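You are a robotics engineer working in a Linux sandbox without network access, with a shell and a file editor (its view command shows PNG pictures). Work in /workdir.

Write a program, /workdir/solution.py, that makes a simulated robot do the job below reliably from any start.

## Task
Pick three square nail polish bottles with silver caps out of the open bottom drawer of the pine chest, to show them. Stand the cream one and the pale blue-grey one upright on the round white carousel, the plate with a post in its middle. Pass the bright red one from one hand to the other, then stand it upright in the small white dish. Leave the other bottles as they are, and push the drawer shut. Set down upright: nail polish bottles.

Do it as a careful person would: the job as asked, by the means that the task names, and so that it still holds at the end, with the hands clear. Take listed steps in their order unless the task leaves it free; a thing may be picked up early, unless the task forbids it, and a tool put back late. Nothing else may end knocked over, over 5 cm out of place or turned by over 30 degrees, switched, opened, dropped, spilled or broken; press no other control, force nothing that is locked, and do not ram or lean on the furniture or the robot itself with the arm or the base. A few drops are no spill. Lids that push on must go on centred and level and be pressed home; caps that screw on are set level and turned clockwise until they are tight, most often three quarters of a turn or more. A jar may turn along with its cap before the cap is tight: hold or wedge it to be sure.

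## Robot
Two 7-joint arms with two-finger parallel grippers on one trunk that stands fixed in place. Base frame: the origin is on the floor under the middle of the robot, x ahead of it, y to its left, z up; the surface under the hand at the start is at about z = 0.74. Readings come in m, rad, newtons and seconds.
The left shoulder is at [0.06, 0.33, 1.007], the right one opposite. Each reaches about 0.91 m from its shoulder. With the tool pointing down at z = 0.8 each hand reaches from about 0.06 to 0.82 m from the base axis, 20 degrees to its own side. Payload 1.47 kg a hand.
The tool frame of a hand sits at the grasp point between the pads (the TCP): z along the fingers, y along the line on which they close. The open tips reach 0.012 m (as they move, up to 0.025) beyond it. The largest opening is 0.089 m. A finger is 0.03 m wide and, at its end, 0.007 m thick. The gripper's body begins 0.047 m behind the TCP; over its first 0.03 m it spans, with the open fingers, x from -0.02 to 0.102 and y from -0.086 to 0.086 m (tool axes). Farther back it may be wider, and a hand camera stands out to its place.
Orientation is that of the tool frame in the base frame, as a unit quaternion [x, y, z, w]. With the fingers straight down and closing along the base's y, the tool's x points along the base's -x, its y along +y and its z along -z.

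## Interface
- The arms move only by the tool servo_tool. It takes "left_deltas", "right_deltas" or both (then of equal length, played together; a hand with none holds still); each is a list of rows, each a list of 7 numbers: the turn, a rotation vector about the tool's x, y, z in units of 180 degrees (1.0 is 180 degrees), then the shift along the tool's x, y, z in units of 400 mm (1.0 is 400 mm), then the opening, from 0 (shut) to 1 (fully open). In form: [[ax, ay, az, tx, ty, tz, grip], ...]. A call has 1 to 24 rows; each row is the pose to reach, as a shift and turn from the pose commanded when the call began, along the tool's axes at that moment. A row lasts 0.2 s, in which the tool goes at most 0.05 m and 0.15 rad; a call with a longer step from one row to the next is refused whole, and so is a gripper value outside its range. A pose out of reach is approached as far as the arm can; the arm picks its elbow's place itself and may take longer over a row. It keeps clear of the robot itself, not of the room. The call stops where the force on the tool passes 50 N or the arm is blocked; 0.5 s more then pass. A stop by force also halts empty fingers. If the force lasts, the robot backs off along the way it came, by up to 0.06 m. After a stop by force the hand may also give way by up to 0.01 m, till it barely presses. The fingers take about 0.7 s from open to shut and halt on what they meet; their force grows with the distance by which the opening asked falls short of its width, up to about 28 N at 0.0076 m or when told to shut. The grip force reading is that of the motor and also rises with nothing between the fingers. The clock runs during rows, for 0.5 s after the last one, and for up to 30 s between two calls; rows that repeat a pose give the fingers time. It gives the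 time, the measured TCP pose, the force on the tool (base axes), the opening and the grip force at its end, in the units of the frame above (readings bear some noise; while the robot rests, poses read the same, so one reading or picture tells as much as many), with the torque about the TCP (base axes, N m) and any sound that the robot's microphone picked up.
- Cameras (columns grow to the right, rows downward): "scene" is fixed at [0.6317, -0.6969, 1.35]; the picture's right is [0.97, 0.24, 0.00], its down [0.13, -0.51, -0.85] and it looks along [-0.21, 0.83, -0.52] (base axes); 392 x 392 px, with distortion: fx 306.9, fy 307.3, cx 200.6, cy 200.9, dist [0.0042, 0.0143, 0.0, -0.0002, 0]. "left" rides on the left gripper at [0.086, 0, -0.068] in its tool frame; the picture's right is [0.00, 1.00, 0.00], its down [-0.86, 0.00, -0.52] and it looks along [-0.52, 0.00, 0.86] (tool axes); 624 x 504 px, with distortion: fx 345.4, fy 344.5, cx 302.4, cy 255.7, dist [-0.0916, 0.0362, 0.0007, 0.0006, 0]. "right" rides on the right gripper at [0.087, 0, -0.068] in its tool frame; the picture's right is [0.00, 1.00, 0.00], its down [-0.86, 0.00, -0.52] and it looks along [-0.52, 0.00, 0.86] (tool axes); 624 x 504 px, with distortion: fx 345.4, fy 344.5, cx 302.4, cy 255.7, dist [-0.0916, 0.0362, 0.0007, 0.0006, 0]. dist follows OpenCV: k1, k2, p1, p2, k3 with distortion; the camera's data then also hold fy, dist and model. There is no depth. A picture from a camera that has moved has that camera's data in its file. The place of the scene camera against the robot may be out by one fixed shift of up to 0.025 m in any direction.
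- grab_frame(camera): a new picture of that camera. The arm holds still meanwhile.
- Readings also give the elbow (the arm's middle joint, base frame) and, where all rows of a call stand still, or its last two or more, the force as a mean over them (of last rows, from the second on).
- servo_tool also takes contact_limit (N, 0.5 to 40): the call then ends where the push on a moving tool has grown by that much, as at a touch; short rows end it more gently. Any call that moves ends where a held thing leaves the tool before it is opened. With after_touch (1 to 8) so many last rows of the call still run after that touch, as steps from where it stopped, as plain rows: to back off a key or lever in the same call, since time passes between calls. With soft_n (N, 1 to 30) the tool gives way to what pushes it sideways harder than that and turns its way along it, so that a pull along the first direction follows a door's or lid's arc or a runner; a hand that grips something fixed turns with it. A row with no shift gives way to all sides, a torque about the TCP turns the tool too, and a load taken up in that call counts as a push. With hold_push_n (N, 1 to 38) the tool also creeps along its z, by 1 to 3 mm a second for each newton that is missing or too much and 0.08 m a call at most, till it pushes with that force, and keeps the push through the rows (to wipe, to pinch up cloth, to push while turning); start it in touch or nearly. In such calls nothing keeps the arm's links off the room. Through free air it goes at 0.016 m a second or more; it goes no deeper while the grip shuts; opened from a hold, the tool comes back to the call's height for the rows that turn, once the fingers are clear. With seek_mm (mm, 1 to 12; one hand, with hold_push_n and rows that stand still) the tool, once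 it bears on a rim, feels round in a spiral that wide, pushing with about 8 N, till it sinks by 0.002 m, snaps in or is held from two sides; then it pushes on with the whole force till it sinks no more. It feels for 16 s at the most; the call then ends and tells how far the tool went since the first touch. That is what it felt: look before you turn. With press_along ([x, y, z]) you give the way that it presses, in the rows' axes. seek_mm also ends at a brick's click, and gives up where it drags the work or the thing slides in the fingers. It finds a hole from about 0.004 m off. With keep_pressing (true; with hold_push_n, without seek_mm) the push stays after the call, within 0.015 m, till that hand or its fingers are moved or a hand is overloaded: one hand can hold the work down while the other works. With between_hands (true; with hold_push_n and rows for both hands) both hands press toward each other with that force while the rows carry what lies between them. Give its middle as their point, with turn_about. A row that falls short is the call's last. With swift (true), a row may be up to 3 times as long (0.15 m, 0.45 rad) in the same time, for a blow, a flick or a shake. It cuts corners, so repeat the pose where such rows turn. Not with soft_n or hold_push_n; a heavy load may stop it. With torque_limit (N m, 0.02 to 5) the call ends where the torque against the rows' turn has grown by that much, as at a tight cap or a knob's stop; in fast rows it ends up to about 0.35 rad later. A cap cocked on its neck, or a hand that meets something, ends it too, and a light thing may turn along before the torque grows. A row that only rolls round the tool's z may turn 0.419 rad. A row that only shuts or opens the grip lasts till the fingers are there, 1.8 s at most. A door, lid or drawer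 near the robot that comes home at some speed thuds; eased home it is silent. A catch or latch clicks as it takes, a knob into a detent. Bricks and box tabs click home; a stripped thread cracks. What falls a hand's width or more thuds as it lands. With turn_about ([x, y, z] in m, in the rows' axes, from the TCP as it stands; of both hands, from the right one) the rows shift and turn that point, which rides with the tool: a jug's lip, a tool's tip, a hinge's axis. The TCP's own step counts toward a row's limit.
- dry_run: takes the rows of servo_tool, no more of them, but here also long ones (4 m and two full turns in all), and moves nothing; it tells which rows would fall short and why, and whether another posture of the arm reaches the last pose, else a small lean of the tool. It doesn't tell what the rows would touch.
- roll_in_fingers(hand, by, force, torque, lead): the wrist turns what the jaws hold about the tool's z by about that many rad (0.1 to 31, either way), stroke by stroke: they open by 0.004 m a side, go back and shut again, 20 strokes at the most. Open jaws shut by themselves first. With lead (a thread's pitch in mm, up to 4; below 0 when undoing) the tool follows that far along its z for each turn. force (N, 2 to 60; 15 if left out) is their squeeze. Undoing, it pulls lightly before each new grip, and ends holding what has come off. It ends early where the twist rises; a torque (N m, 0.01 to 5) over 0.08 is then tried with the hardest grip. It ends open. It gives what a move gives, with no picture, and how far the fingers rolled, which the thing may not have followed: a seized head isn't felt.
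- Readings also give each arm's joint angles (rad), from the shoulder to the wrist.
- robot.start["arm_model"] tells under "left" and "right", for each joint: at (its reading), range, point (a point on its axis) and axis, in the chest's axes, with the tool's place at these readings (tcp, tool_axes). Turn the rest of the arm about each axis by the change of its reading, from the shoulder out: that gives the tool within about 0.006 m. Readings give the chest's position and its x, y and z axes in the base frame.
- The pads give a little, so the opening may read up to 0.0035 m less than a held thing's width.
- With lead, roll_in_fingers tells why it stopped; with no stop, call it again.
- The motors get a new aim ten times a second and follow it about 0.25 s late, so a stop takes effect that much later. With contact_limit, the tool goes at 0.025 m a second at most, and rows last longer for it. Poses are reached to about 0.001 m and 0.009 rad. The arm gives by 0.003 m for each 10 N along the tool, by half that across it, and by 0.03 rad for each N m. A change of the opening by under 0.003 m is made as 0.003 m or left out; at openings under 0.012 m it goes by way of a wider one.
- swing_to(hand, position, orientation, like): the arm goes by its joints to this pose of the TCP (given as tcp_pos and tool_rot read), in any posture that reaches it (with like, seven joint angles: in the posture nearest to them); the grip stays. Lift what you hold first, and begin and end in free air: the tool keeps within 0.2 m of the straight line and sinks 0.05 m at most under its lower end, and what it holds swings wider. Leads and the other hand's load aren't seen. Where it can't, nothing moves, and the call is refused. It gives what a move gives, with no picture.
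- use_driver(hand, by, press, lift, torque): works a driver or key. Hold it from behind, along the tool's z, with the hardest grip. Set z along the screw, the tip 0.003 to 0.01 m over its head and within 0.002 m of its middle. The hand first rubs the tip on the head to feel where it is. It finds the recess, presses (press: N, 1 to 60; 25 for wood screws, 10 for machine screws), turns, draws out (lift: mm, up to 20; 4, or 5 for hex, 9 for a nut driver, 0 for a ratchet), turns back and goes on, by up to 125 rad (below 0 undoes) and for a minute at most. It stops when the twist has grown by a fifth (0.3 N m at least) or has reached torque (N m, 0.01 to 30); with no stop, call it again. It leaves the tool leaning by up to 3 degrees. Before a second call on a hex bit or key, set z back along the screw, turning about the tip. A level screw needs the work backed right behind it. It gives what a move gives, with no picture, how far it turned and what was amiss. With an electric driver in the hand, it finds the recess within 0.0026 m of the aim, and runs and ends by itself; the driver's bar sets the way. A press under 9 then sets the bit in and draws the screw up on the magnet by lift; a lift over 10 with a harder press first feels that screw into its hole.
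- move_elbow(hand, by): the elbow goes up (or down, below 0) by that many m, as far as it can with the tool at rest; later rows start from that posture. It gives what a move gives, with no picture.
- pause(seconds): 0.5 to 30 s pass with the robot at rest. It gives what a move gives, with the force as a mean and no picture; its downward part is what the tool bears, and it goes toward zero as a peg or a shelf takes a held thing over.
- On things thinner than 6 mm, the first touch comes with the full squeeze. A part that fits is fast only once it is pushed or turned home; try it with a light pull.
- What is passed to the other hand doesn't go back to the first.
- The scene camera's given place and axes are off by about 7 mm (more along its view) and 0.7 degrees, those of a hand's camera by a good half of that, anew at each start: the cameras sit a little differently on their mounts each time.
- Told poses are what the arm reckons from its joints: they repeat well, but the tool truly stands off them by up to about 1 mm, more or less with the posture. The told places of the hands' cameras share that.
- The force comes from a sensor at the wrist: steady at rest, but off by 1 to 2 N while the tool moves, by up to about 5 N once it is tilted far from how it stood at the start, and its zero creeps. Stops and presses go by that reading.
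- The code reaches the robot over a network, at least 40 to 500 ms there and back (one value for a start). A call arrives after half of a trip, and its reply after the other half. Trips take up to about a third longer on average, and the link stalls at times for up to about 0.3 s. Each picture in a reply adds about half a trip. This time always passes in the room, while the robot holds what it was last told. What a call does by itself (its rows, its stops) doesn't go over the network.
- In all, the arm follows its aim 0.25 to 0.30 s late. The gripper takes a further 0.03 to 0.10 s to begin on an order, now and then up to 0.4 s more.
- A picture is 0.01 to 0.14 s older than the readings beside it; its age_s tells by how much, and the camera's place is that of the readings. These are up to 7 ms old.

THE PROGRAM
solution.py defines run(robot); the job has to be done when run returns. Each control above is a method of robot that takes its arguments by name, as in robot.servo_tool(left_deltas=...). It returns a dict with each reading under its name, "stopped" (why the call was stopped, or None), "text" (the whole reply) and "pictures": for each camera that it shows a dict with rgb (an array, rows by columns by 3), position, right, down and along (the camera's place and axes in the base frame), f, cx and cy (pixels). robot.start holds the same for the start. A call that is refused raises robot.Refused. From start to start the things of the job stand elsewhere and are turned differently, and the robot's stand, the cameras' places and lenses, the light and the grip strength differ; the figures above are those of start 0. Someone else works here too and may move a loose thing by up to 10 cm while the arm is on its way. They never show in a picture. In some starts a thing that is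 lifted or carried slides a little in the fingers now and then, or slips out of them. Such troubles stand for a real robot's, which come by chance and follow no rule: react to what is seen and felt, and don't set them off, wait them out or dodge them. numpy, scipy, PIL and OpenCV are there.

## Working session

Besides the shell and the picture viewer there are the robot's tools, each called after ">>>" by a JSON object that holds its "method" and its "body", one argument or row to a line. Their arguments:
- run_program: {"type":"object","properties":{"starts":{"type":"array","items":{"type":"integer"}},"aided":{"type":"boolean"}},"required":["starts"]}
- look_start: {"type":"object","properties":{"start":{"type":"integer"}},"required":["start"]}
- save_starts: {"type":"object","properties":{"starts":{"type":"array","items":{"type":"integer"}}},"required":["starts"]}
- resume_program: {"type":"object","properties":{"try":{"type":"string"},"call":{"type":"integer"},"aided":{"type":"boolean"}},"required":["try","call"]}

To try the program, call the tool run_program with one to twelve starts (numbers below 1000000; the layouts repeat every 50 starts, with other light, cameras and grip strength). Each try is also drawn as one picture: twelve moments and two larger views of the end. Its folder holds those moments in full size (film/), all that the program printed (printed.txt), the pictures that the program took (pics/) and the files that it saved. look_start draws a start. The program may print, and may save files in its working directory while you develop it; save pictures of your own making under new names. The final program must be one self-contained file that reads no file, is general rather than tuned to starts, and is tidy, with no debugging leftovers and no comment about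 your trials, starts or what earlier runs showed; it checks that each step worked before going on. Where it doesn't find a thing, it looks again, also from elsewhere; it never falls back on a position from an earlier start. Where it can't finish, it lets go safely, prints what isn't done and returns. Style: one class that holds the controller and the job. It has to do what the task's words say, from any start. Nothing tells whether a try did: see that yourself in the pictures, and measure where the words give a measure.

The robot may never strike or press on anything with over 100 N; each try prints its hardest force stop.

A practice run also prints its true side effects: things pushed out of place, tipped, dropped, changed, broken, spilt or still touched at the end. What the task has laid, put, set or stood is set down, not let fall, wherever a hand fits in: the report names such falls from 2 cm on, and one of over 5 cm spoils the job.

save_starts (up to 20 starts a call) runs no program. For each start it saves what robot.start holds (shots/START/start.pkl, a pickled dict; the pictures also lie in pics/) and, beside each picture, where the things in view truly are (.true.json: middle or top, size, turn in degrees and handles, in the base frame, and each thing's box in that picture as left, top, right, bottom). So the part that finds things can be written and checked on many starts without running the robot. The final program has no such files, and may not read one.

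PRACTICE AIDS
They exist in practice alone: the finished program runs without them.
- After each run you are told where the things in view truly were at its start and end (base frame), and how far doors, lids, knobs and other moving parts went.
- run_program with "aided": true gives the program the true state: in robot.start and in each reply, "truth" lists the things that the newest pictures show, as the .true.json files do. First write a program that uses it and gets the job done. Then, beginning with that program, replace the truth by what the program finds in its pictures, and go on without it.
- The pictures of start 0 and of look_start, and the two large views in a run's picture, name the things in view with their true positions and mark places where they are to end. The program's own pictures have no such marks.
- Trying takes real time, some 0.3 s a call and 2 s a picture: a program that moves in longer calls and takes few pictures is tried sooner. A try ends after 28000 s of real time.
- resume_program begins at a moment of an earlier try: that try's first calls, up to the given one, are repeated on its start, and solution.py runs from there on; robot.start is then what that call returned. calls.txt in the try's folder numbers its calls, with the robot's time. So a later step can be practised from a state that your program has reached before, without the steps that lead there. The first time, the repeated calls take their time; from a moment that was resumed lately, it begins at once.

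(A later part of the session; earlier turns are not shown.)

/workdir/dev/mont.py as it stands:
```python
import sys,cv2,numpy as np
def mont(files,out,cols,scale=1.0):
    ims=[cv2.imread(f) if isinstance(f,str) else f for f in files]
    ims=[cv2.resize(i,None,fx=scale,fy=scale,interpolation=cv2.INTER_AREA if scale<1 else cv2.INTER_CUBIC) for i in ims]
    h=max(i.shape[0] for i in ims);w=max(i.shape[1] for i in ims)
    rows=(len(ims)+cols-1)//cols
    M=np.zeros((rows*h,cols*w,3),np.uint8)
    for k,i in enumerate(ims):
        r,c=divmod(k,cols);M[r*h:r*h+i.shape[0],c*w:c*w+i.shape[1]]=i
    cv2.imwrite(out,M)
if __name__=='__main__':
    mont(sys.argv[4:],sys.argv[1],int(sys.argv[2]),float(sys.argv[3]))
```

```bash
cd /workdir; cat dev/job.py
```

```text
"""Show three nail polish bottles from the open bottom drawer of a chest, then shut the drawer.

The hand cameras are first checked against the fingertips. They then find the drawer's pine front, the
carousel and the dish, and the bottles by the white labels on their caps and the colour of their shoulders.
Bottles leave the drawer by their caps, and everything is set down and pushed home by touch.
Poses are 4 x 4 matrices in the base frame; lengths are in metres, tilts and headings in degrees.
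"""
import itertools
from types import SimpleNamespace

import cv2
import numpy as np
from scipy.optimize import least_squares
from scipy.spatial.transform import Rotation


class PolishShow:
    # The hand: widest opening, reach of the nearly shut tips, thickness of a finger at its rib, and the
    # straight edges of an open finger's outline (tool x, distance from the pad, tool z).
    WIDEST, TIP, FINGER = 0.0887, 0.025, 0.014
    OUTLINE = np.array([[[15, 7.4, 1], [15, 7.4, 9]], [[15, 6, 11.9], [15, 3, 11.9]],
                        [[10, -0.1, 11.8], [-10, -0.1, 11.8]], [[-14.5, 0, 7], [-14.5, 0, -6]]]) / 1000
    SIDE = {'left': 1, 'right': -1}
    ELBOW_UP = {'left': [0.6, -0.2, -0.3, 2.0, 0.15, 1.8, -2.65], 'right': [0.5, -0.2, -0.15, 2.0, 0.15, 1.8, -2.8]}

    # The things. The drawer's frame lies at the middle of its front's lower edge, with x into the drawer.
    TABLE = 0.74
    FRONT_EDGE, FRONT_WIDTH, FRONT_HEIGHT = TABLE + 0.037, 0.348, 0.148
    DRAWER_FLOOR, WALL_TOP, WALL_SIDE = TABLE + 0.061, TABLE + 0.148, 0.149
    PLATES = {'carousel': SimpleNamespace(radius=0.084, rim=TABLE + 0.036, floor=TABLE + 0.018),
              'dish': SimpleNamespace(radius=0.0535, rim=TABLE + 0.024, floor=TABLE + 0.008)}
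    BOTTLE, CAP, LABEL = 0.074, 0.01, 0.0091
    # Mean and spread of log(red / green), log(blue / green) and log(green), with the label as white.
    SHADES = {'cream': ([0, -0.09, -0.25], [0.07, 0.06, 0.3]),
              'blue-grey': ([-0.11, 0.05, -0.48], [0.08, 0.06, 0.3]),
              'red': ([1.45, -0.2, -2.0], [0.5, 0.4, 0.6])}

    def __init__(self, robot):
        self.robot = robot
        self.state = dict(robot.start)
        self.aim = {hand: self.measured(hand) for hand in self.SIDE}
        self.opening = {hand: self.state[hand + '_width'] for hand in self.SIDE}
        self.told_mount = {hand: np.linalg.inv(self.aim[hand]) @ self.camera_pose(robot.start['pictures'][hand])
                           for hand in self.SIDE}
        self.mount = dict(self.told_mount)
        self.load = dict.fromkeys(self.SIDE)  # the foot of a held bottle, in the tool's frame
        self.drawer = None
        self.drawer_out = None
        self.place = {}
        self.carousel_heading = None

    # ------------------------------------------------------------------ poses

    @staticmethod
    def frame(position, rotation):
        pose = np.eye(4)
        pose[:3, :3], pose[:3, 3] = rotation.as_matrix(), position
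        return pose

    @classmethod
    def level(cls, position, heading=0):
        return cls.frame(position, Rotation.from_euler('z', heading, degrees=True))

    @classmethod
    def tool(cls, position, tilt=0, heading=0):
        """A tool that points down, leaning by the tilt towards the heading."""
        return cls.frame(position, Rotation.from_euler('ZY', [heading, 180 - tilt], degrees=True))

    @classmethod
    def raised(cls, pose, height):
        return cls.level([0, 0, height]) @ pose

    @staticmethod
    def carry(pose, points):
        return np.asarray(points) @ pose[:3, :3].T + pose[:3, 3]

    @staticmethod
    def between(start, end):
        """The turn (as a rotation vector) and the shift from one pose to another, in the first one's axes."""
        step = np.linalg.inv(start) @ end
        return Rotation.from_matrix(step[:3, :3]).as_rotvec(), step[:3, 3]

    # ------------------------------------------------------------------ motion

    def measured(self, hand):
        return self.frame(self.state[hand + '_tcp_pos'], Rotation.from_quat(self.state[hand + '_tool_rot']))

    def rows(self, hand, poses):
        grip = min(1.0, max(0.0, self.opening[hand] / self.WIDEST))
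        steps = [self.between(self.aim[hand], pose) for pose in poses]
        return {hand + '_deltas': [[*(turn / np.pi).tolist(), *(shift / 0.4).tolist(), grip] for turn, shift in steps]}

    def in_reach(self, hand, poses):
        return 'fall short' not in self.robot.dry_run(**self.rows(hand, poses))['text']

    def settle(self, hand, pose, reply):
        """Takes in the reply to a move, and tells whether the hand got to the pose."""
        self.state.update(reply)
        turn, shift = self.between(pose, self.measured(hand))
        give = 0.005 + 0.0005 * np.linalg.norm(self.state[hand + '_ft_force'])
        arrived = not reply['stopped'] and np.linalg.norm(shift) < give and np.linalg.norm(turn) < 0.05
        self.aim[hand] = pose if arrived else self.measured(hand)
        if self.load[hand] is not None and self.state[hand + '_width'] < 0.01:
            self.load[hand] = None
            raise RuntimeError(f'the bottle slipped out of the {hand} hand')
        return arrived

    def play(self, hand, poses, **options):
        return self.settle(hand, poses[-1], self.robot.servo_tool(**self.rows(hand, poses), **options))

    def glide(self, hand, pose, step=0.03, **options):
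        """Goes straight to a pose, starting and ending gently; False if something ended the move early."""
        start = self.aim[hand]
        turn, shift = self.between(start, pose)
        count = int(np.ceil(max(np.linalg.norm(shift) / step, np.linalg.norm(turn) / 0.11)))
        shares = np.cumsum([0.4] + [1] * count + [0.4] if count > 1 else [1])
        poses = [start @ self.frame(shift * share, Rotation.from_rotvec(turn * share)) for share in shares / shares[-1]]
        return all(self.play(hand, poses[k:k + 24], **options) for k in range(0, len(poses), 24))

    def go(self, hand, pose, step=0.03):
        if not self.glide(hand, pose, step):
            raise RuntimeError(f'the {hand} hand did not get to {np.round(pose[:3, 3], 3)}')

    def jaws(self, hand, width):
        self.opening[hand] = width
        self.play(hand, [self.aim[hand]])
        return self.state[hand + '_width']

    def rise(self, hand):
        """Goes straight up until the hand, and what it holds, is above the things around it."""
        pose = self.aim[hand]
        height = self.TABLE + (0.22 if self.load[hand] is None else 0.28)
        if pose[2, 3] < height - 0.005:
            self.glide(hand, self.raised(pose, height - pose[2, 3]), 0.015)

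    def park(self, hand):
        self.rise(hand)
        self.go(hand, self.tool([0.34, 0.25 * self.SIDE[hand], self.TABLE + 0.33], 5, 10))

    # ------------------------------------------------------------------ pictures

    @classmethod
    def camera_pose(cls, picture):
        axes = np.array([picture['right'], picture['down'], picture['along']]).T
        return cls.frame(picture['position'], Rotation.from_matrix(axes))

    def view_of(self, hand, picture):
        tool = self.camera_pose(picture) @ np.linalg.inv(self.told_mount[hand])
        rgb = np.asarray(picture['rgb'], np.float32)
        return SimpleNamespace(rgb=rgb, grey=np.log(rgb.mean(2) + 12), lens=picture, tool=tool, eye=tool @ self.mount[hand])

    def look(self, hand):
        """A new picture. Its camera's place tells the hand's pose more finely than the readings do."""
        view = self.view_of(hand, self.robot.grab_frame(camera=hand)['pictures'][hand])
        self.aim[hand] = view.tool
        return view

    def look_from(self, hand, pose):
        self.glide(hand, pose)
        return self.look(hand)

    @staticmethod
    def pixels(lens, points):
        """The pixels of points that are given in the camera's axes."""
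        depth = np.maximum(points[..., 2], 1e-3)
        x, y = np.clip(points[..., 0] / depth, -2, 2), np.clip(points[..., 1] / depth, -2, 2)
        k1, k2, p1, p2, k3 = lens['dist']
        r2 = x * x + y * y
        gain = 1 + r2 * (k1 + r2 * (k2 + r2 * k3))
        u = x * gain + 2 * p1 * x * y + p2 * (r2 + 2 * x * x)
        v = y * gain + 2 * p2 * x * y + p1 * (r2 + 2 * y * y)
        return np.stack([lens['f'] * u + lens['cx'], lens['fy'] * v + lens['cy']], -1)

    def project(self, view, points):
        return self.pixels(view.lens, self.carry(np.linalg.inv(view.eye), points))

    @staticmethod
    def sample(image, pixels):
        """The image's values at a table of pixels; NaN outside it."""
        return cv2.remap(image, pixels.astype(np.float32), None, cv2.INTER_LINEAR, borderValue=[np.nan] * 4)

    def flatten(self, view, image, middle, half, step):
        """The image laid onto a level square, and the square's points. Rows run along x, columns along y."""
        count = round(half / step)
        x, y = np.mgrid[-count:count + 1, -count:count + 1] * step
        grid = np.stack([x, y, np.zeros_like(x)], -1) + middle
        return self.sample(image, self.project(view, grid)), grid

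    def edges(self, image, pixels, normals, reach):
        """Along each normal: how many pixels off the image brightens most steeply, and how steeply."""
        steps = np.arange(-reach, reach + 0.01, 0.25)
        image, normals = cv2.GaussianBlur(image, (0, 0), 0.7), normals[:, None]
        at = pixels[:, None] + normals * steps[:, None]
        slope = np.nan_to_num(self.sample(image, at + normals) - self.sample(image, at - normals))
        steepest = slope.max(1, keepdims=True)
        weight = np.maximum(slope - 0.6 * steepest, 1e-9) * (np.abs(steps - steps[slope.argmax(1), None]) <= 2)
        return weight @ steps / weight.sum(1), steepest[:, 0]

    def discs(self, view, middle, half, radius, least):
        """Bright level discs of a radius around a point, best first: (share of the rim that shows, middle)."""
        cells = max(16, round(radius / 0.0015))
        flat, grid = self.flatten(view, cv2.GaussianBlur(view.grey, (0, 0), 0.8), middle, half + 1.2 * radius, radius / cells)
        slopes = np.nan_to_num(np.gradient(flat))
        slopes /= np.hypot(*slopes) + 0.025
        offsets = np.mgrid[-cells - 2:cells + 3, -cells - 2:cells + 3]
        ring = np.exp(-((np.hypot(*offsets) - cells) / 0.8) ** 2)
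        score = sum(cv2.filter2D(slope, -1, -offset / cells * ring / ring.sum()) for slope, offset in zip(slopes, offsets))
        score *= np.abs(grid - middle).max(-1) <= half
        peaks = (score > least) & (score == cv2.dilate(score, np.ones((2 * cells + 1, 2 * cells + 1))))
        return sorted(((share, self.fit_circle(view, at, radius)) for share, at in zip(score[peaks], grid[peaks])),
                      key=lambda disc: -disc[0])

    def fit_circle(self, view, middle, radius):
        """Moves a level circle onto the edge of the bright disc that lies about there."""
        angle = np.linspace(0, 2 * np.pi, 48, endpoint=False)
        spokes = radius * np.c_[np.cos(angle), np.sin(angle), 0 * angle]
        image = np.sqrt(view.rgb.mean(2))
        for _ in range(3):
            at = self.project(view, middle + spokes)
            tangents = np.roll(at, 1, 0) - np.roll(at, -1, 0)
            inward = tangents[:, ::-1] * [1, -1] / (np.linalg.norm(tangents, axis=1, keepdims=True) + 1e-9)
            inward *= np.sign(((at.mean(0) - at) * inward).sum(1, keepdims=True))
            off, steepness = self.edges(image, at, inward, 3)
            weight = np.clip(steepness / max(np.percentile(steepness, 60), 0.01), 0, 1)
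            per_mm = np.array([((self.project(view, middle + spokes + mm) - at) * inward).sum(1) for mm in np.eye(3)[:2] / 1000]).T
            fit = least_squares(lambda shift: weight * (per_mm @ shift - off), [0, 0], loss='cauchy', f_scale=0.7)
            middle = middle + np.r_[fit.x, 0] / 1000
        return middle

    @staticmethod
    def off_sight(sight, point):
        """How far a point lies from a line of sight, which is a view and a point seen in it."""
        view, seen = sight
        ray = seen - view.eye[:3, 3]
        return np.linalg.norm(np.cross(ray, point - seen)) / np.linalg.norm(ray)

    @staticmethod
    def crossing(sights):
        """The point nearest to some lines of sight."""
        points = np.array([seen for _, seen in sights])
        rays = points - [view.eye[:3, 3] for view, _ in sights]
        rays /= np.linalg.norm(rays, axis=1, keepdims=True)
        across = np.eye(3) - rays[:, :, None] * rays[:, None]
        return np.linalg.lstsq(across.sum(0), np.einsum('nij,nj->i', across, points), rcond=None)[0]

    @staticmethod
    def pine(colours):
        """From 0 to 1, how much warmer than grey the colours are."""
        return np.nan_to_num(np.clip((np.log((colours[..., 0] + 5) / (colours[..., 2] + 5)) - 0.1) / 0.25, 0, 1))

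    # ------------------------------------------------------------------ finding things

    def fit_mount(self, hand, view):
        """Corrects the camera's place on the hand by where the open fingertips show; False if they don't."""
        start, end = (self.OUTLINE + [0, self.WIDEST / 2, 0]).transpose(1, 0, 2)
        shares = np.linspace(0, 1, 8)[:, None, None]
        finger = np.stack([start + (end - start) * (shares + more) for more in (0, 0.01)]).reshape(2, -1, 3)
        both = np.concatenate([finger, finger * [1, -1, 1]], 1)
        points, onward = self.carry(np.linalg.inv(self.told_mount[hand]), both)
        tangents = self.pixels(view.lens, onward) - self.pixels(view.lens, points)
        outward = tangents[:, ::-1] * [-1, 1] * np.sign(both[0, :, 1:2]) / np.linalg.norm(tangents, axis=1, keepdims=True)

        def mount_error(motion):
            return self.frame(motion[:3], Rotation.from_rotvec(motion[3:]))

        def outline(motion):
            return self.pixels(view.lens, self.carry(mount_error(motion), points))

        shifts = np.mgrid[-13:14, -13:14, -20:21:2].reshape(3, -1).T / 1000
        at, soft = self.pixels(view.lens, points + shifts[:, None]), cv2.GaussianBlur(view.grey, (0, 0), 2)
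        contrast = np.nan_to_num(self.sample(soft, at + 3 * outward) - self.sample(soft, at - 3 * outward)).mean(1)
        motion = np.r_[shifts[contrast.argmax()], 0, 0, 0]
        for reach in (5, 3):
            at = outline(motion)
            seen = at + outward * self.edges(view.rgb.mean(2), at, outward, reach)[0][:, None]
            fit = least_squares(lambda m: np.r_[((outline(m) - seen) * outward).sum(1), m[3:] / 0.005], motion,
                                loss='soft_l1', f_scale=0.5, x_scale=0.001)
            motion = fit.x
        good = contrast.max() > 0.4 and np.percentile(np.abs(fit.fun), 75) < 0.8
        if good:
            self.mount[hand] = self.told_mount[hand] @ np.linalg.inv(mount_error(motion))
        return good

    def over_table(self, hand, x, y):
        """A pose from which the hand's camera looks straight down, with the table behind the fingertips."""
< truncated lines 287-392 >
... np.percentile(self.flatten(view, view.rgb, top, 0.005, 0.001)[0], 75, axis=(0, 1))
            bands = (self.band(view, top, self.CAP, np.linspace(0.008, 0.024, 5), 1.0),
                     self.band(view, top, self.CAP, np.linspace(0.028, 0.036, 9), 0.6),
                     self.band(view, top, 0.0112, np.linspace(0.038, 0.042, 5), 0.9))
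            cap, collar, shoulder = (np.log((self.sample(view.rgb, self.project(view, band)) + 2) / (white + 2)) for band in bands)
            if not white.min() > 45 or np.isnan(shoulder).any():
                continue
            streaks.append(np.median(np.abs(np.diff(cap, 2, axis=1)).max(2).mean(1)))
            collars.append(np.median(collar.mean(2), axis=1).min())
            red, green, blue = shoulder.transpose(2, 0, 1)
            shade, clear = np.stack([red - green, blue - green, green], -1), self.in_sight(view, bands[2], others)
            votes.append([np.mean(clear * np.exp(-0.5 * (((shade - mean) / spread) ** 2).sum(-1)))
                          for mean, spread in self.SHADES.values()])
        if not votes or np.median(streaks) < 0.16 or min(collars) > -1.7:  # no mirror cap over a black collar
            return 0
        best = dict(zip(self.SHADES, np.max(votes, 0)))
        return best[colour] if best[colour] == max(best.values()) else 0

    def find_bottle(self, colour):
        """Looks over the drawer, and again from other places if need be; gives the lines of sight to the label."""
        rounds = (((0.09, 0, 0.225, 12), (0.09, 0.07, 0.225, 12), (0.17, 0.06, 0.185, 22), (0.17, 0.12, 0.185, 22)),
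                  ((0.12, 0.14, 0.205, 15), (0.13, 0.03, 0.205, 15), (0.15, -0.03, 0.195, 22), (0.05, 0.1, 0.225, 8)))
        middle = np.r_[self.carry(self.drawer, [0.15, 0, 0])[:2], self.DRAWER_FLOOR + self.BOTTLE]
        self.rise('left')
        self.opening['left'] = 0
        views = []
        for places in rounds:
            for *place, tilt in places:
                views.append(self.look_from('left', self.drawer @ self.tool(place, tilt)))
                self.drawer_out = self.drawer_out or self.spot_chest(views[-1])
            labels = self.labels(views, middle, 0.15)
            tops = [self.crossing(sights) for sights in labels]
            scores = [self.likeness(colour, views, top, [other for other in tops if other is not top]) for top in tops]
            if max(scores, default=0) > 0.18:
                return labels[int(np.argmax(scores))]
        raise RuntimeError(f'the {colour} bottle is not standing in the drawer')

    def wall_beside(self, view, top):
        """The way to the drawer's nearer side wall, and how far that is from a cap's middle."""
        across = self.carry(np.linalg.inv(self.drawer), top)[1]
        way, gap = self.drawer[:3, 1] * np.sign(across), self.WALL_SIDE - abs(across)
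        if gap < 0.04:
            line = np.r_[top[:2], self.WALL_TOP] + gap * way + np.outer(np.linspace(-0.05, 0, 15), self.drawer[:3, 0])
            at = self.project(view, line)
            per_mm = self.project(view, line + way / 1000) - at
            scale = np.linalg.norm(per_mm, axis=1)
            off, steepness = self.edges(view.grey, at, per_mm / scale[:, None], 24)
            if np.median(steepness) > 0.08:
                gap += np.median(off / scale) / 1000
        return way, gap

    # ------------------------------------------------------------------ handling bottles

    def cap_grip(self, top, tilt, heading):
        """The tool's pose with the top 14 mm of a cap between the fingertips."""
        return self.level(top, heading) @ self.tool([-0.002, 0, 0], tilt) @ self.level([0, 0, 0.014 - self.TIP])

    def spot_label(self, view, top, half):
        found = self.discs(view, top, half, self.LABEL, 0.42)
        if not found:
            raise RuntimeError('the bottle is not standing where it should')
        return found[0][1]

    def pick(self, hand, colour, sights):
        """Takes a standing bottle by its cap and lifts it clear of its neighbours."""
        top = self.crossing(sights)
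        heading = np.degrees(np.arctan2(self.drawer[1, 0], self.drawer[0, 0]))
        for tilt in (25, 29, 34, 40):
            if self.in_reach(hand, [self.raised(self.cap_grip(top, tilt, heading), height) for height in (0.06, 0, 0.085)]):
                break
        self.opening[hand] = 0.026
        self.go(hand, self.raised(self.cap_grip(top, tilt, heading), 0.08))
        self.go(hand, self.raised(self.cap_grip(top, tilt, heading), 0.055))
        view = self.look(hand)
        seen = self.spot_label(view, top, 0.006)
        if self.likeness(colour, [view], seen) < 0.1:
            raise RuntimeError(f'from close by, the bottle is not the {colour} one')
        if self.off_sight((view, seen), top) < 0.0025:
            top = self.crossing(sights + [(view, seen)])
        top = self.spot_label(view, top, 0.007)
        way, gap = self.wall_beside(view, top)
        self.reach_round(hand, top, tilt, heading, way, gap)
        if not 0.014 < self.jaws(hand, 0) < 0.024:
            self.jaws(hand, 0.026)
            raise RuntimeError('the fingers did not close on the cap')
        self.load[hand] = np.linalg.inv(self.aim[hand]) @ self.level(top - [0, 0, self.BOTTLE], heading)
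        self.go(hand, self.raised(self.aim[hand], 0.085), 0.008)
        self.go(hand, self.level([-0.05, 0, 0.065]) @ self.aim[hand], 0.02)

    def reach_round(self, hand, top, tilt, heading, way, gap):
        """Lowers the fingers round a cap. Beside a wall, one of them has to pass midway between the two."""
        play = np.clip((gap - self.CAP - self.FINGER) / 2, 0.0008, 0.003)
        if play < 0.0025:
            self.jaws(hand, 0.035)
            self.jaws(hand, 2 * self.CAP + play + 0.003)
        for nudge in (0, -0.0009, 0.0009, -0.0017):
            sideways = way * (self.CAP + play + nudge - self.state[hand + '_width'] / 2)
            self.go(hand, self.raised(self.cap_grip(top + sideways, tilt, heading), 0.035))
            middle = (top + self.spot_label(self.look(hand), top, 0.004)) / 2
            grip = self.cap_grip(middle + sideways, tilt, heading)
            heights = np.r_[0.033, 0.032, np.linspace(0.029, 0, 9)]
            self.play(hand, [self.raised(grip, height) for height in heights], contact_limit=4)
            if self.aim[hand][2, 3] < grip[2, 3] + 0.004:
                return
            self.go(hand, self.raised(self.aim[hand], grip[2, 3] + 0.045 - self.aim[hand][2, 3]), 0.01)
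        raise RuntimeError('the fingers do not get down round the cap')

    def holding(self, hand, foot, heading):
        """The tool's pose that puts the held bottle's foot at a point."""
        return self.level(foot, heading) @ np.linalg.inv(self.load[hand])

    def hand_over(self):
        """The left hand shows the bottle by its cap, and the right one takes the body from the far side."""
        foot, heading = np.array([0.33, -0.07, self.TABLE + 0.12]), -45
        self.go('left', self.holding('left', foot + [0.04, 0, 0.09], heading))
        self.go('left', self.holding('left', foot, heading), 0.02)
        grip = self.level(foot, heading) @ self.tool([0, 0, 0.025], -55) @ self.level([0, 0, -0.012])
        self.opening['right'] = 0.06
        self.go('right', grip @ self.level([0, 0, -0.07]))
        self.look('right')
        self.look('left')
        if not self.glide('right', grip, 0.005, contact_limit=5) or not 0.027 < self.jaws('right', 0) < 0.046:
            self.jaws('right', 0.06)
            self.go('right', grip @ self.level([0, 0, -0.07]), 0.015)
            raise RuntimeError('the right hand did not get hold of the bottle')
        self.load = {'left': None, 'right': np.linalg.inv(grip) @ self.level(foot, heading + 180)}
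        self.jaws('left', 0.04)
        self.go('left', self.aim['left'] @ self.level([0, 0, -0.07]), 0.015)
        self.park('left')
        self.jaws('right', 0)

    def touch_down(self, hand, foot, heading):
        """Lowers the held bottle until it stands, lets it go, and draws the hand off it."""
        for _ in range(3):
            if self.glide(hand, self.holding(hand, foot - [0, 0, 0.015], heading), 0.003, contact_limit=3):
                raise RuntimeError('nothing bears the bottle there')
            height = (self.aim[hand] @ self.load[hand])[2, 3] - foot[2]
            if height < 0.004:
                break
        if height > 0.015:
            raise RuntimeError('something is in the way under the bottle')
        by_cap = self.state[hand + '_width'] < 0.025
        self.load[hand] = None
        self.jaws(hand, self.state[hand + '_width'] + 0.018)
        self.go(hand, self.raised(self.aim[hand], 0.055) if by_cap else self.aim[hand] @ self.level([0, 0, -0.06]), 0.012)

    def approach(self, hand, name, offset, headings):
        """The first heading at which the hand can bring its bottle down onto its spot on a plate, and that spot."""
        for heading in headings:
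            foot = np.r_[self.carry(self.level(self.place[name], heading), offset)[:2], self.PLATES[name].floor]
            above = max(0.1, (self.aim[hand] @ self.load[hand])[2, 3] - foot[2])
            path = [self.holding(hand, foot + [0, 0, height], heading) for height in (above, 0.03, -0.015)]
            if self.in_reach(hand, path):
                return foot, heading, path
        raise RuntimeError(f'the {hand} hand cannot reach the {name}')

    def bring(self, hand, name, offset, headings):
        """Carries the held bottle to just above a plate and makes sure that the plate is still there."""
        plate, other = self.PLATES[name], 'right' if hand == 'left' else 'left'
        for _ in range(4):
            foot, heading, path = self.approach(hand, name, offset, headings())
            self.go(hand, path[0], 0.025)
            self.go(hand, path[1], 0.02)
            if self.discs(self.look(hand), self.place[name], 0.008, plate.radius, 0.28):
                return foot, heading
            before = self.place[name]
            self.go(hand, path[0], 0.02)
            self.go(hand, self.holding(hand, [0.33, 0.3 * self.SIDE[hand], self.TABLE + 0.22], heading), 0.025)
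            self.find_plate(name, other)
            self.park(other)
        raise RuntimeError(f'the {name} does not stay where it is seen')

    def dish_headings(self):
        """Headings for the right hand at the dish: easy for the arm, with the hand clear of the drawer's front."""
        dish = self.place['dish']
        easy = np.degrees(np.arctan2(dish[1] + 0.33, dish[0] - 0.06)) + 60
        outline = [[-0.04, -0.075, 0], [-0.12, -0.055, 0], [-0.25, -0.05, 0]]

        def cost(heading):
            depth = self.carry(np.linalg.inv(self.drawer) @ self.level(dish, heading), outline)[:, 0].max()
            return abs(heading - easy) + 3000 * max(0, depth + 0.05)
        return sorted(range(20, 150, 10), key=cost)

    # ------------------------------------------------------------------ the job

    def survey(self):
        views = [self.wake(hand) for hand in ('right', 'left')]
        self.find_plate('dish', 'right', views)
        self.park('right')
        self.find_plate('carousel', 'left', views)
        self.find_drawer()

    def show_on_carousel(self, colour, side):
        if self.load['left'] is None:
            self.pick('left', colour, self.find_bottle(colour))
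        headings = [60, 45, 75, 30, 90, 15]
        if self.carousel_heading is not None:  # the second bottle goes across the post from the first
            headings = sorted(range(0, 100, 5), key=lambda heading: abs(heading - self.carousel_heading))[:7]
        foot, heading = self.bring('left', 'carousel', [-0.028, 0.038 * side, 0], lambda: headings)
        self.touch_down('left', foot, heading)
        self.carousel_heading = heading
        self.spot_label(self.look('left'), foot + [0, 0, self.BOTTLE], 0.015)

    def show_in_dish(self, colour):
        if self.load['right'] is None:
            if self.load['left'] is None:
                self.pick('left', colour, self.find_bottle(colour))
            self.hand_over()
        foot, heading = self.bring('right', 'dish', [0, 0, 0], self.dish_headings)
        self.touch_down('right', foot, heading)
        view = self.look('right')
        top = self.spot_label(view, foot + [0, 0, self.BOTTLE], 0.015)
        dish = self.PLATES['dish']
        if not self.discs(view, np.r_[top[:2], dish.rim], 0.018, dish.radius, 0.4):
            raise RuntimeError('the bottle does not stand in the dish')
        self.park('right')

    def shut_drawer(self):
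        """Pushes the drawer's front beside its knob with the shut fingertips, until it is home."""
        def pushing(depth):
            return self.drawer @ self.tool([depth - 0.0096, 0.06, 0.108], 50) @ self.level([0, 0, -self.TIP])

        def depth_now():
            return self.carry(np.linalg.inv(self.drawer), self.aim['left'][:3, 3] - pushing(0)[:3, 3] + self.drawer[:3, 3])[0]

        out = self.drawer_out or 0.3
        self.rise('left')
        self.opening['left'] = 0
        self.go('left', self.raised(pushing(-0.04), 0.12))
        self.go('left', pushing(-0.02))
        self.glide('left', pushing(0.02), 0.003, contact_limit=2)
        start, limit = depth_now(), 25
        for _ in range(4):
            before = depth_now()
            self.glide('left', pushing(start + out + 0.025), 0.004, contact_limit=limit)
            if depth_now() > start + out - 0.008 or depth_now() < before + 0.002 and limit == 40:
                break
            limit = 40
        travel = depth_now() - start
        self.go('left', pushing(depth_now() - 0.04))
        self.go('left', self.raised(pushing(depth_now() - 0.1), 0.08))
        if self.drawer_out and travel < out - 0.008:
            raise RuntimeError(f'the drawer sticks {out - travel:.3f} m short of shut')

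    def attempt(self, title, step, *details, tries=4):
        """Does a step, and takes it up again after a setback."""
        for _ in range(tries):
            try:
                step(*details)
                return True
            except (RuntimeError, self.robot.Refused) as trouble:
                print(f'{title}: {trouble}')
        print(f'Not done: {title}')
        return False

    def run(self):
        if self.attempt('find the drawer, the carousel and the dish', self.survey, tries=2):
            self.attempt('stand the cream bottle on the carousel', self.show_on_carousel, 'cream', 1)
            self.attempt('stand the blue-grey bottle on the carousel', self.show_on_carousel, 'blue-grey', -1)
            self.attempt('pass the red bottle on and stand it in the dish', self.show_in_dish, 'red')
            self.attempt('shut the drawer', self.shut_drawer, tries=1)
        for hand in self.SIDE:
            self.attempt(f'take the {hand} hand clear', self.park, hand, tries=2)


def run(robot):
    PolishShow(robot).run()
```

```bash
cd /workdir; cat dev/hook.py; ls runs; ls runs/009_start16; cat dev/pk.py
```

```text
# ---- development hook
import pickle as _pk, inspect as _ins, traceback as _tb
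class _Spy:
    def __init__(s, robot):
        s._r = robot; s.start = robot.start; s.Refused = robot.Refused; s.f = open('log.txt', 'w'); s.n = 0; s.tl = []; s.st = dict(robot.start); s.job = None
        _pk.dump(robot.start, open('start.pkl', 'wb'))
    def __getattr__(s, name):
        def call(**kw):
            who = [f.function for f in _ins.stack(0)[1:9] if f.function not in ('play', 'glide', '<genexpr>', 'look', 'look_from', 'go', 'attempt', 'run', 'in_reach', '<listcomp>', '<lambda>')]
            rep = getattr(s._r, name)(**kw); s.st.update(rep)
            st = {k: v for k, v in s.st.items() if k.startswith(('left', 'right', 'time'))}
            if name == 'grab_frame':
                s.n += 1; rep['st'] = st; rep['told'] = s.job.told_mount; rep['mount'] = dict(s.job.mount); rep['drawer'] = s.job.drawer
                _pk.dump(rep, open(f'look{s.n:02d}_{who[0]}_{kw["camera"]}.pkl', 'wb')); print('  look', s.n, who[0], file=s.f, flush=True)
            elif name == 'dry_run':
                if 'fall short' in rep['text']: print('  dry', who[0], rep['text'][:200].replace('\n', ' '), file=s.f, flush=True)
            else:
                h = kw.get('hand') or ('left' if 'left_deltas' in kw else 'right')
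                ex = [l[:90] for l in rep['text'].split('\n') if not l.startswith(('left_', 'right_', 'chest', 'time_s', 'stopped in')) and 'joints allow' not in l]
                stop = rep['stopped'] or ''
                print('%5.1f' % rep['time_s'], '/'.join(who[:2]), h[0], rep[h + '_tcp_pos'], 'F', rep[h + '_ft_force'], 'w', rep[h + '_width'], 'TOUCH' if 'as was asked' in stop else stop[:90], 'q', [round(q, 1) for q in rep[h + '_joint angles']], ex or '', file=s.f, flush=True)
                if 'truth' in s.st:
                    s.tl.append((rep['time_s'], st, s.st['truth'])); _pk.dump(s.tl, open('truthlog.pkl', 'wb'))
            return rep
        return call
def run(robot):
    spy = _Spy(robot); job = PolishShow(spy); spy.job = job
    for nm in ('likeness', 'wall_beside', 'spot_label', 'spot_chest', 'spot_plate', 'fit_mount'):
        def wrap(f, nm=nm):
            def g(*a, **k):
                r = f(*a, **k)
                if nm != 'likeness' or r > 0.05: print('    ', nm, np.round(r, 4).tolist() if isinstance(r, (float, np.ndarray)) else r, file=spy.f, flush=True)
                return r
            return g
        setattr(job, nm, wrap(getattr(job, nm)))
    job.run()
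002_start1
003_start2
004_start0
005_start0
006_start0
007_start1
007_start10
007_start14
007_start3
007_start4
007_start7
008_start11
008_start12
008_start13
008_start15
008_start16
008_start17
008_start8
008_start9
009_start11
009_start16
calls.txt
film
film.png
log.txt
look01_wake_right.pkl
look02_wake_left.pkl
look03_find_drawer_left.pkl
look04_find_bottle_left.pkl
look05_find_bottle_left.pkl
look06_find_bottle_left.pkl
look07_find_bottle_left.pkl
look08_pick_left.pkl
look09_reach_round_left.pkl
look10_bring_left.pkl
look11_show_on_carousel_left.pkl
look12_find_bottle_left.pkl
look13_find_bottle_left.pkl
look14_find_bottle_left.pkl
look15_find_bottle_left.pkl
look16_find_bottle_left.pkl
look17_find_bottle_left.pkl
look18_find_bottle_left.pkl
look19_find_bottle_left.pkl
look20_find_bottle_left.pkl
look21_find_bottle_left.pkl
look22_find_bottle_left.pkl
look23_find_bottle_left.pkl
look24_find_bottle_left.pkl
look25_find_bottle_left.pkl
look26_find_bottle_left.pkl
look27_find_bottle_left.pkl
look28_find_bottle_left.pkl
look29_find_bottle_left.pkl
look30_find_bottle_left.pkl
look31_find_bottle_left.pkl
look32_find_bottle_left.pkl
look33_find_bottle_left.pkl
look34_find_bottle_left.pkl
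look35_find_bottle_left.pkl
look36_find_bottle_left.pkl
look37_find_bottle_left.pkl
look38_find_bottle_left.pkl
look39_find_bottle_left.pkl
look40_pick_left.pkl
look41_reach_round_left.pkl
look42_bring_left.pkl
look43_show_on_carousel_left.pkl
look44_find_bottle_left.pkl
look45_find_bottle_left.pkl
look46_find_bottle_left.pkl
look47_find_bottle_left.pkl
look48_pick_left.pkl
look49_reach_round_left.pkl
look50_hand_over_right.pkl
look51_hand_over_left.pkl
look52_bring_right.pkl
look53_show_in_dish_right.pkl
look54_find_bottle_left.pkl
look55_find_bottle_left.pkl
look56_find_bottle_left.pkl
look57_find_bottle_left.pkl
look58_find_bottle_left.pkl
look59_find_bottle_left.pkl
look60_find_bottle_left.pkl
look61_find_bottle_left.pkl
look62_find_bottle_left.pkl
look63_find_bottle_left.pkl
look64_find_bottle_left.pkl
look65_find_bottle_left.pkl
look66_find_bottle_left.pkl
look67_find_bottle_left.pkl
look68_find_bottle_left.pkl
look69_find_bottle_left.pkl
look70_find_bottle_left.pkl
look71_find_bottle_left.pkl
look72_find_bottle_left.pkl
look73_find_bottle_left.pkl
look74_find_bottle_left.pkl
look75_find_bottle_left.pkl
look76_find_bottle_left.pkl
look77_find_bottle_left.pkl
pics
printed.txt
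solution.py
start.pkl
truthlog.pkl
import sys,pickle,cv2,os; sys.path.insert(0,'/workdir/dev')
from mont import mont
ims=[]
for f in sys.argv[3:]:
    r=pickle.load(open(f,'rb')); im=list(r['pictures'].values())[0]['rgb'][:,:,::-1].copy()
    cv2.putText(im,os.path.basename(f)[4:-4],(5,15),0,0.55,(0,255,255),1); ims.append(im)
mont(ims,'/tmp/m1.png',int(sys.argv[1]),float(sys.argv[2]))
```

```bash
cd /workdir; sed -n 283,396p dev/job.py
```

```text
    def over_table(self, hand, x, y):
        """A pose from which the hand's camera looks straight down, with the table behind the fingertips."""
        return self.tool([x, y, self.TABLE + 0.31], -28, 10 if hand == 'left' else 0)

    def wake(self, hand):
        """Brings an arm into a posture with room in all joints and checks its camera."""
        pose = self.over_table(hand, 0.34, 0.2 * self.SIDE[hand])
        self.jaws(hand, self.WIDEST)
        self.settle(hand, pose, self.robot.swing_to(
            hand=hand, position=pose[:3, 3].tolist(), orientation=Rotation.from_matrix(pose[:3, :3]).as_quat().tolist(),
            like=self.ELBOW_UP[hand]))
        for x, y in ((0.34, 0.2), (0.3, 0.13), (0.32, 0.27), (0.28, 0.2)):
            view = self.look_from(hand, self.over_table(hand, x, y * self.SIDE[hand]))
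            if self.fit_mount(hand, view):
                return self.view_of(hand, view.lens)
        raise RuntimeError(f'the {hand} camera does not show its fingertips')

    def spot_plate(self, name, views):
        plate = self.PLATES[name]
        found = [disc for view in views for disc in self.discs(view, [0.4, 0, plate.rim], 0.55, plate.radius, 0.66)]
        return max(found, key=lambda disc: disc[0])[1] if found else None

    def find_plate(self, name, hand, views=()):
        """Finds the dish or the carousel in the given views, or else looks for it with an empty hand."""
        middle = self.spot_plate(name, views)
        for x, y in ((0.36, 0.2), (0.36, 0.02), (0.38, -0.1), (0.36, 0.36), (0.3, 0.1)):
            if middle is None:
                self.opening[hand] = 0
                middle = self.spot_plate(name, [self.look_from(hand, self.over_table(hand, x, y * self.SIDE[hand]))])
        if middle is None:
            raise RuntimeError(f'the {name} is nowhere to be seen')
        self.place[name] = middle

    def spot_drawer(self, view):
        """The drawer's frame, by the lower edge of its pine front and that edge's two ends."""
        step, band, end = 0.002, 0.016, self.FRONT_WIDTH / 2
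        flat, grid = self.flatten(view, view.rgb, [0.55, 0, self.FRONT_EDGE], 0.5, step)
        wood = self.pine(flat / np.nanmedian(flat[:len(flat) // 2], axis=(0, 1)) * 128)
        x, y = np.mgrid[-60:61, -100:101] * step
        best, drawer = 0.8, None
        for heading in range(-25, 26):
            cos, sin = np.cos(np.radians(heading)), np.sin(np.radians(heading))
            deep, wide = x * cos + y * sin, np.abs(y * cos - x * sin)
            behind, before = (deep > 0) & (deep < band), (deep < 0) & (deep > -band)
            parts = ((behind & (wide < end), 1), (before & (wide < end), -1),
                     (behind & (wide < end) & (wide > end - band), 0.3), (behind & (wide > end) & (wide < end + band), -0.3))
            score = cv2.filter2D(wood, -1, sum(weight * part / part.sum() for part, weight in parts))
            if score.max() > best:
                best, drawer = score.max(), self.level(grid.reshape(-1, 3)[score.argmax()], heading)
        return drawer

    def find_drawer(self):
        self.opening['left'] = 0
        for x, y, tilt in ((0.36, 0.03, 8), (0.33, 0.15, 12), (0.33, -0.06, 12), (0.28, 0.05, 0)):
            self.drawer = self.spot_drawer(self.look_from('left', self.tool([x, y, self.TABLE + 0.36], tilt)))
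            if self.drawer is not None:
                return
        raise RuntimeError('the drawer is nowhere to be seen')

    def spot_chest(self, view):
        """How far the drawer stands out: where the pine above its opening begins. None if that doesn't show."""
        deep, wide = np.mgrid[0.03:0.34:0.001, -0.13:0.131:0.01]
        points = self.carry(self.drawer, np.stack([deep, wide, np.full_like(deep, self.FRONT_HEIGHT + 0.003)], -1))
        colours = self.sample(view.rgb, self.project(view, points))
        wood = (self.pine(colours) * (colours[..., 1] > 60)).mean(1)
        onset = np.convolve(wood, np.repeat([1, -1], 15) / 15, 'valid')
        return deep[onset.argmax() + 15, 0] if onset.max() > 0.25 else None

    def labels(self, views, middle, half):
        """The cap labels that two or more views agree on, each as its lines of sight."""
        sights = [(view, seen) for view in views for _, seen in self.discs(view, middle, half, self.LABEL, 0.55)]
        groups = []
        for pair in itertools.combinations(sights, 2):
            if pair[0][0] is not pair[1][0] and np.linalg.norm(pair[0][1] - pair[1][1]) < 0.015:
                top = self.crossing(pair)
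                misses = np.array([self.off_sight(sight, top) for sight in sights])
                agree = np.flatnonzero(misses < 0.0013)
                if len(agree) > 1 and abs(top[2] - middle[2]) < 0.011:
                    groups.append((-len(agree), misses[agree].mean(), agree.tolist()))
        found, used = [], set()
        for *_, agree in sorted(groups):
            if used.isdisjoint(agree):
                used.update(agree)
                found.append([sights[k] for k in agree])
        return found

    @staticmethod
    def band(view, top, radius, depths, spread):
        """Points round a bottle's axis, at depths under its top, on the side that faces the camera."""
        towards = view.eye[:3, 3] - top
        angles = np.arctan2(towards[1], towards[0]) + np.linspace(-spread, spread, 15)
        depth, angle = np.meshgrid(depths, angles, indexing='ij')
        return top + np.stack([radius * np.cos(angle), radius * np.sin(angle), -depth], -1)

    def in_sight(self, view, points, tops):
        """Which of the points are not hidden by the caps that have these tops."""
        rays = view.eye[:3, 3] - points
        clear = np.ones(points.shape[:-1], bool)
        for top, depth in itertools.product(tops, np.arange(0, 0.04, 0.004)):
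            share = (top[2] - depth - points[..., 2:]) / rays[..., 2:]
            clear &= (share[..., 0] < 0) | (np.linalg.norm((points + share * rays - top)[..., :2], axis=-1) > self.CAP + 0.0015)
        return clear

    def likeness(self, colour, views, top, others=()):
        """From 0 to 1, how much the bottle under a label looks like the silver-capped one of a colour."""
        votes, streaks, collars = [], [], []
        for view in views:
            white = np.percentile(self.flatten(view, view.rgb, top, 0.005, 0.001)[0], 75, axis=(0, 1))
            bands = (self.band(view, top, self.CAP, np.linspace(0.008, 0.024, 5), 1.0),
                     self.band(view, top, self.CAP, np.linspace(0.028, 0.036, 9), 0.6),
                     self.band(view, top, 0.0112, np.linspace(0.038, 0.042, 5), 0.9))
            cap, collar, shoulder = (np.log((self.sample(view.rgb, self.project(view, band)) + 2) / (white + 2)) for band in bands)
            if not white.min() > 45 or np.isnan(shoulder).any():
```

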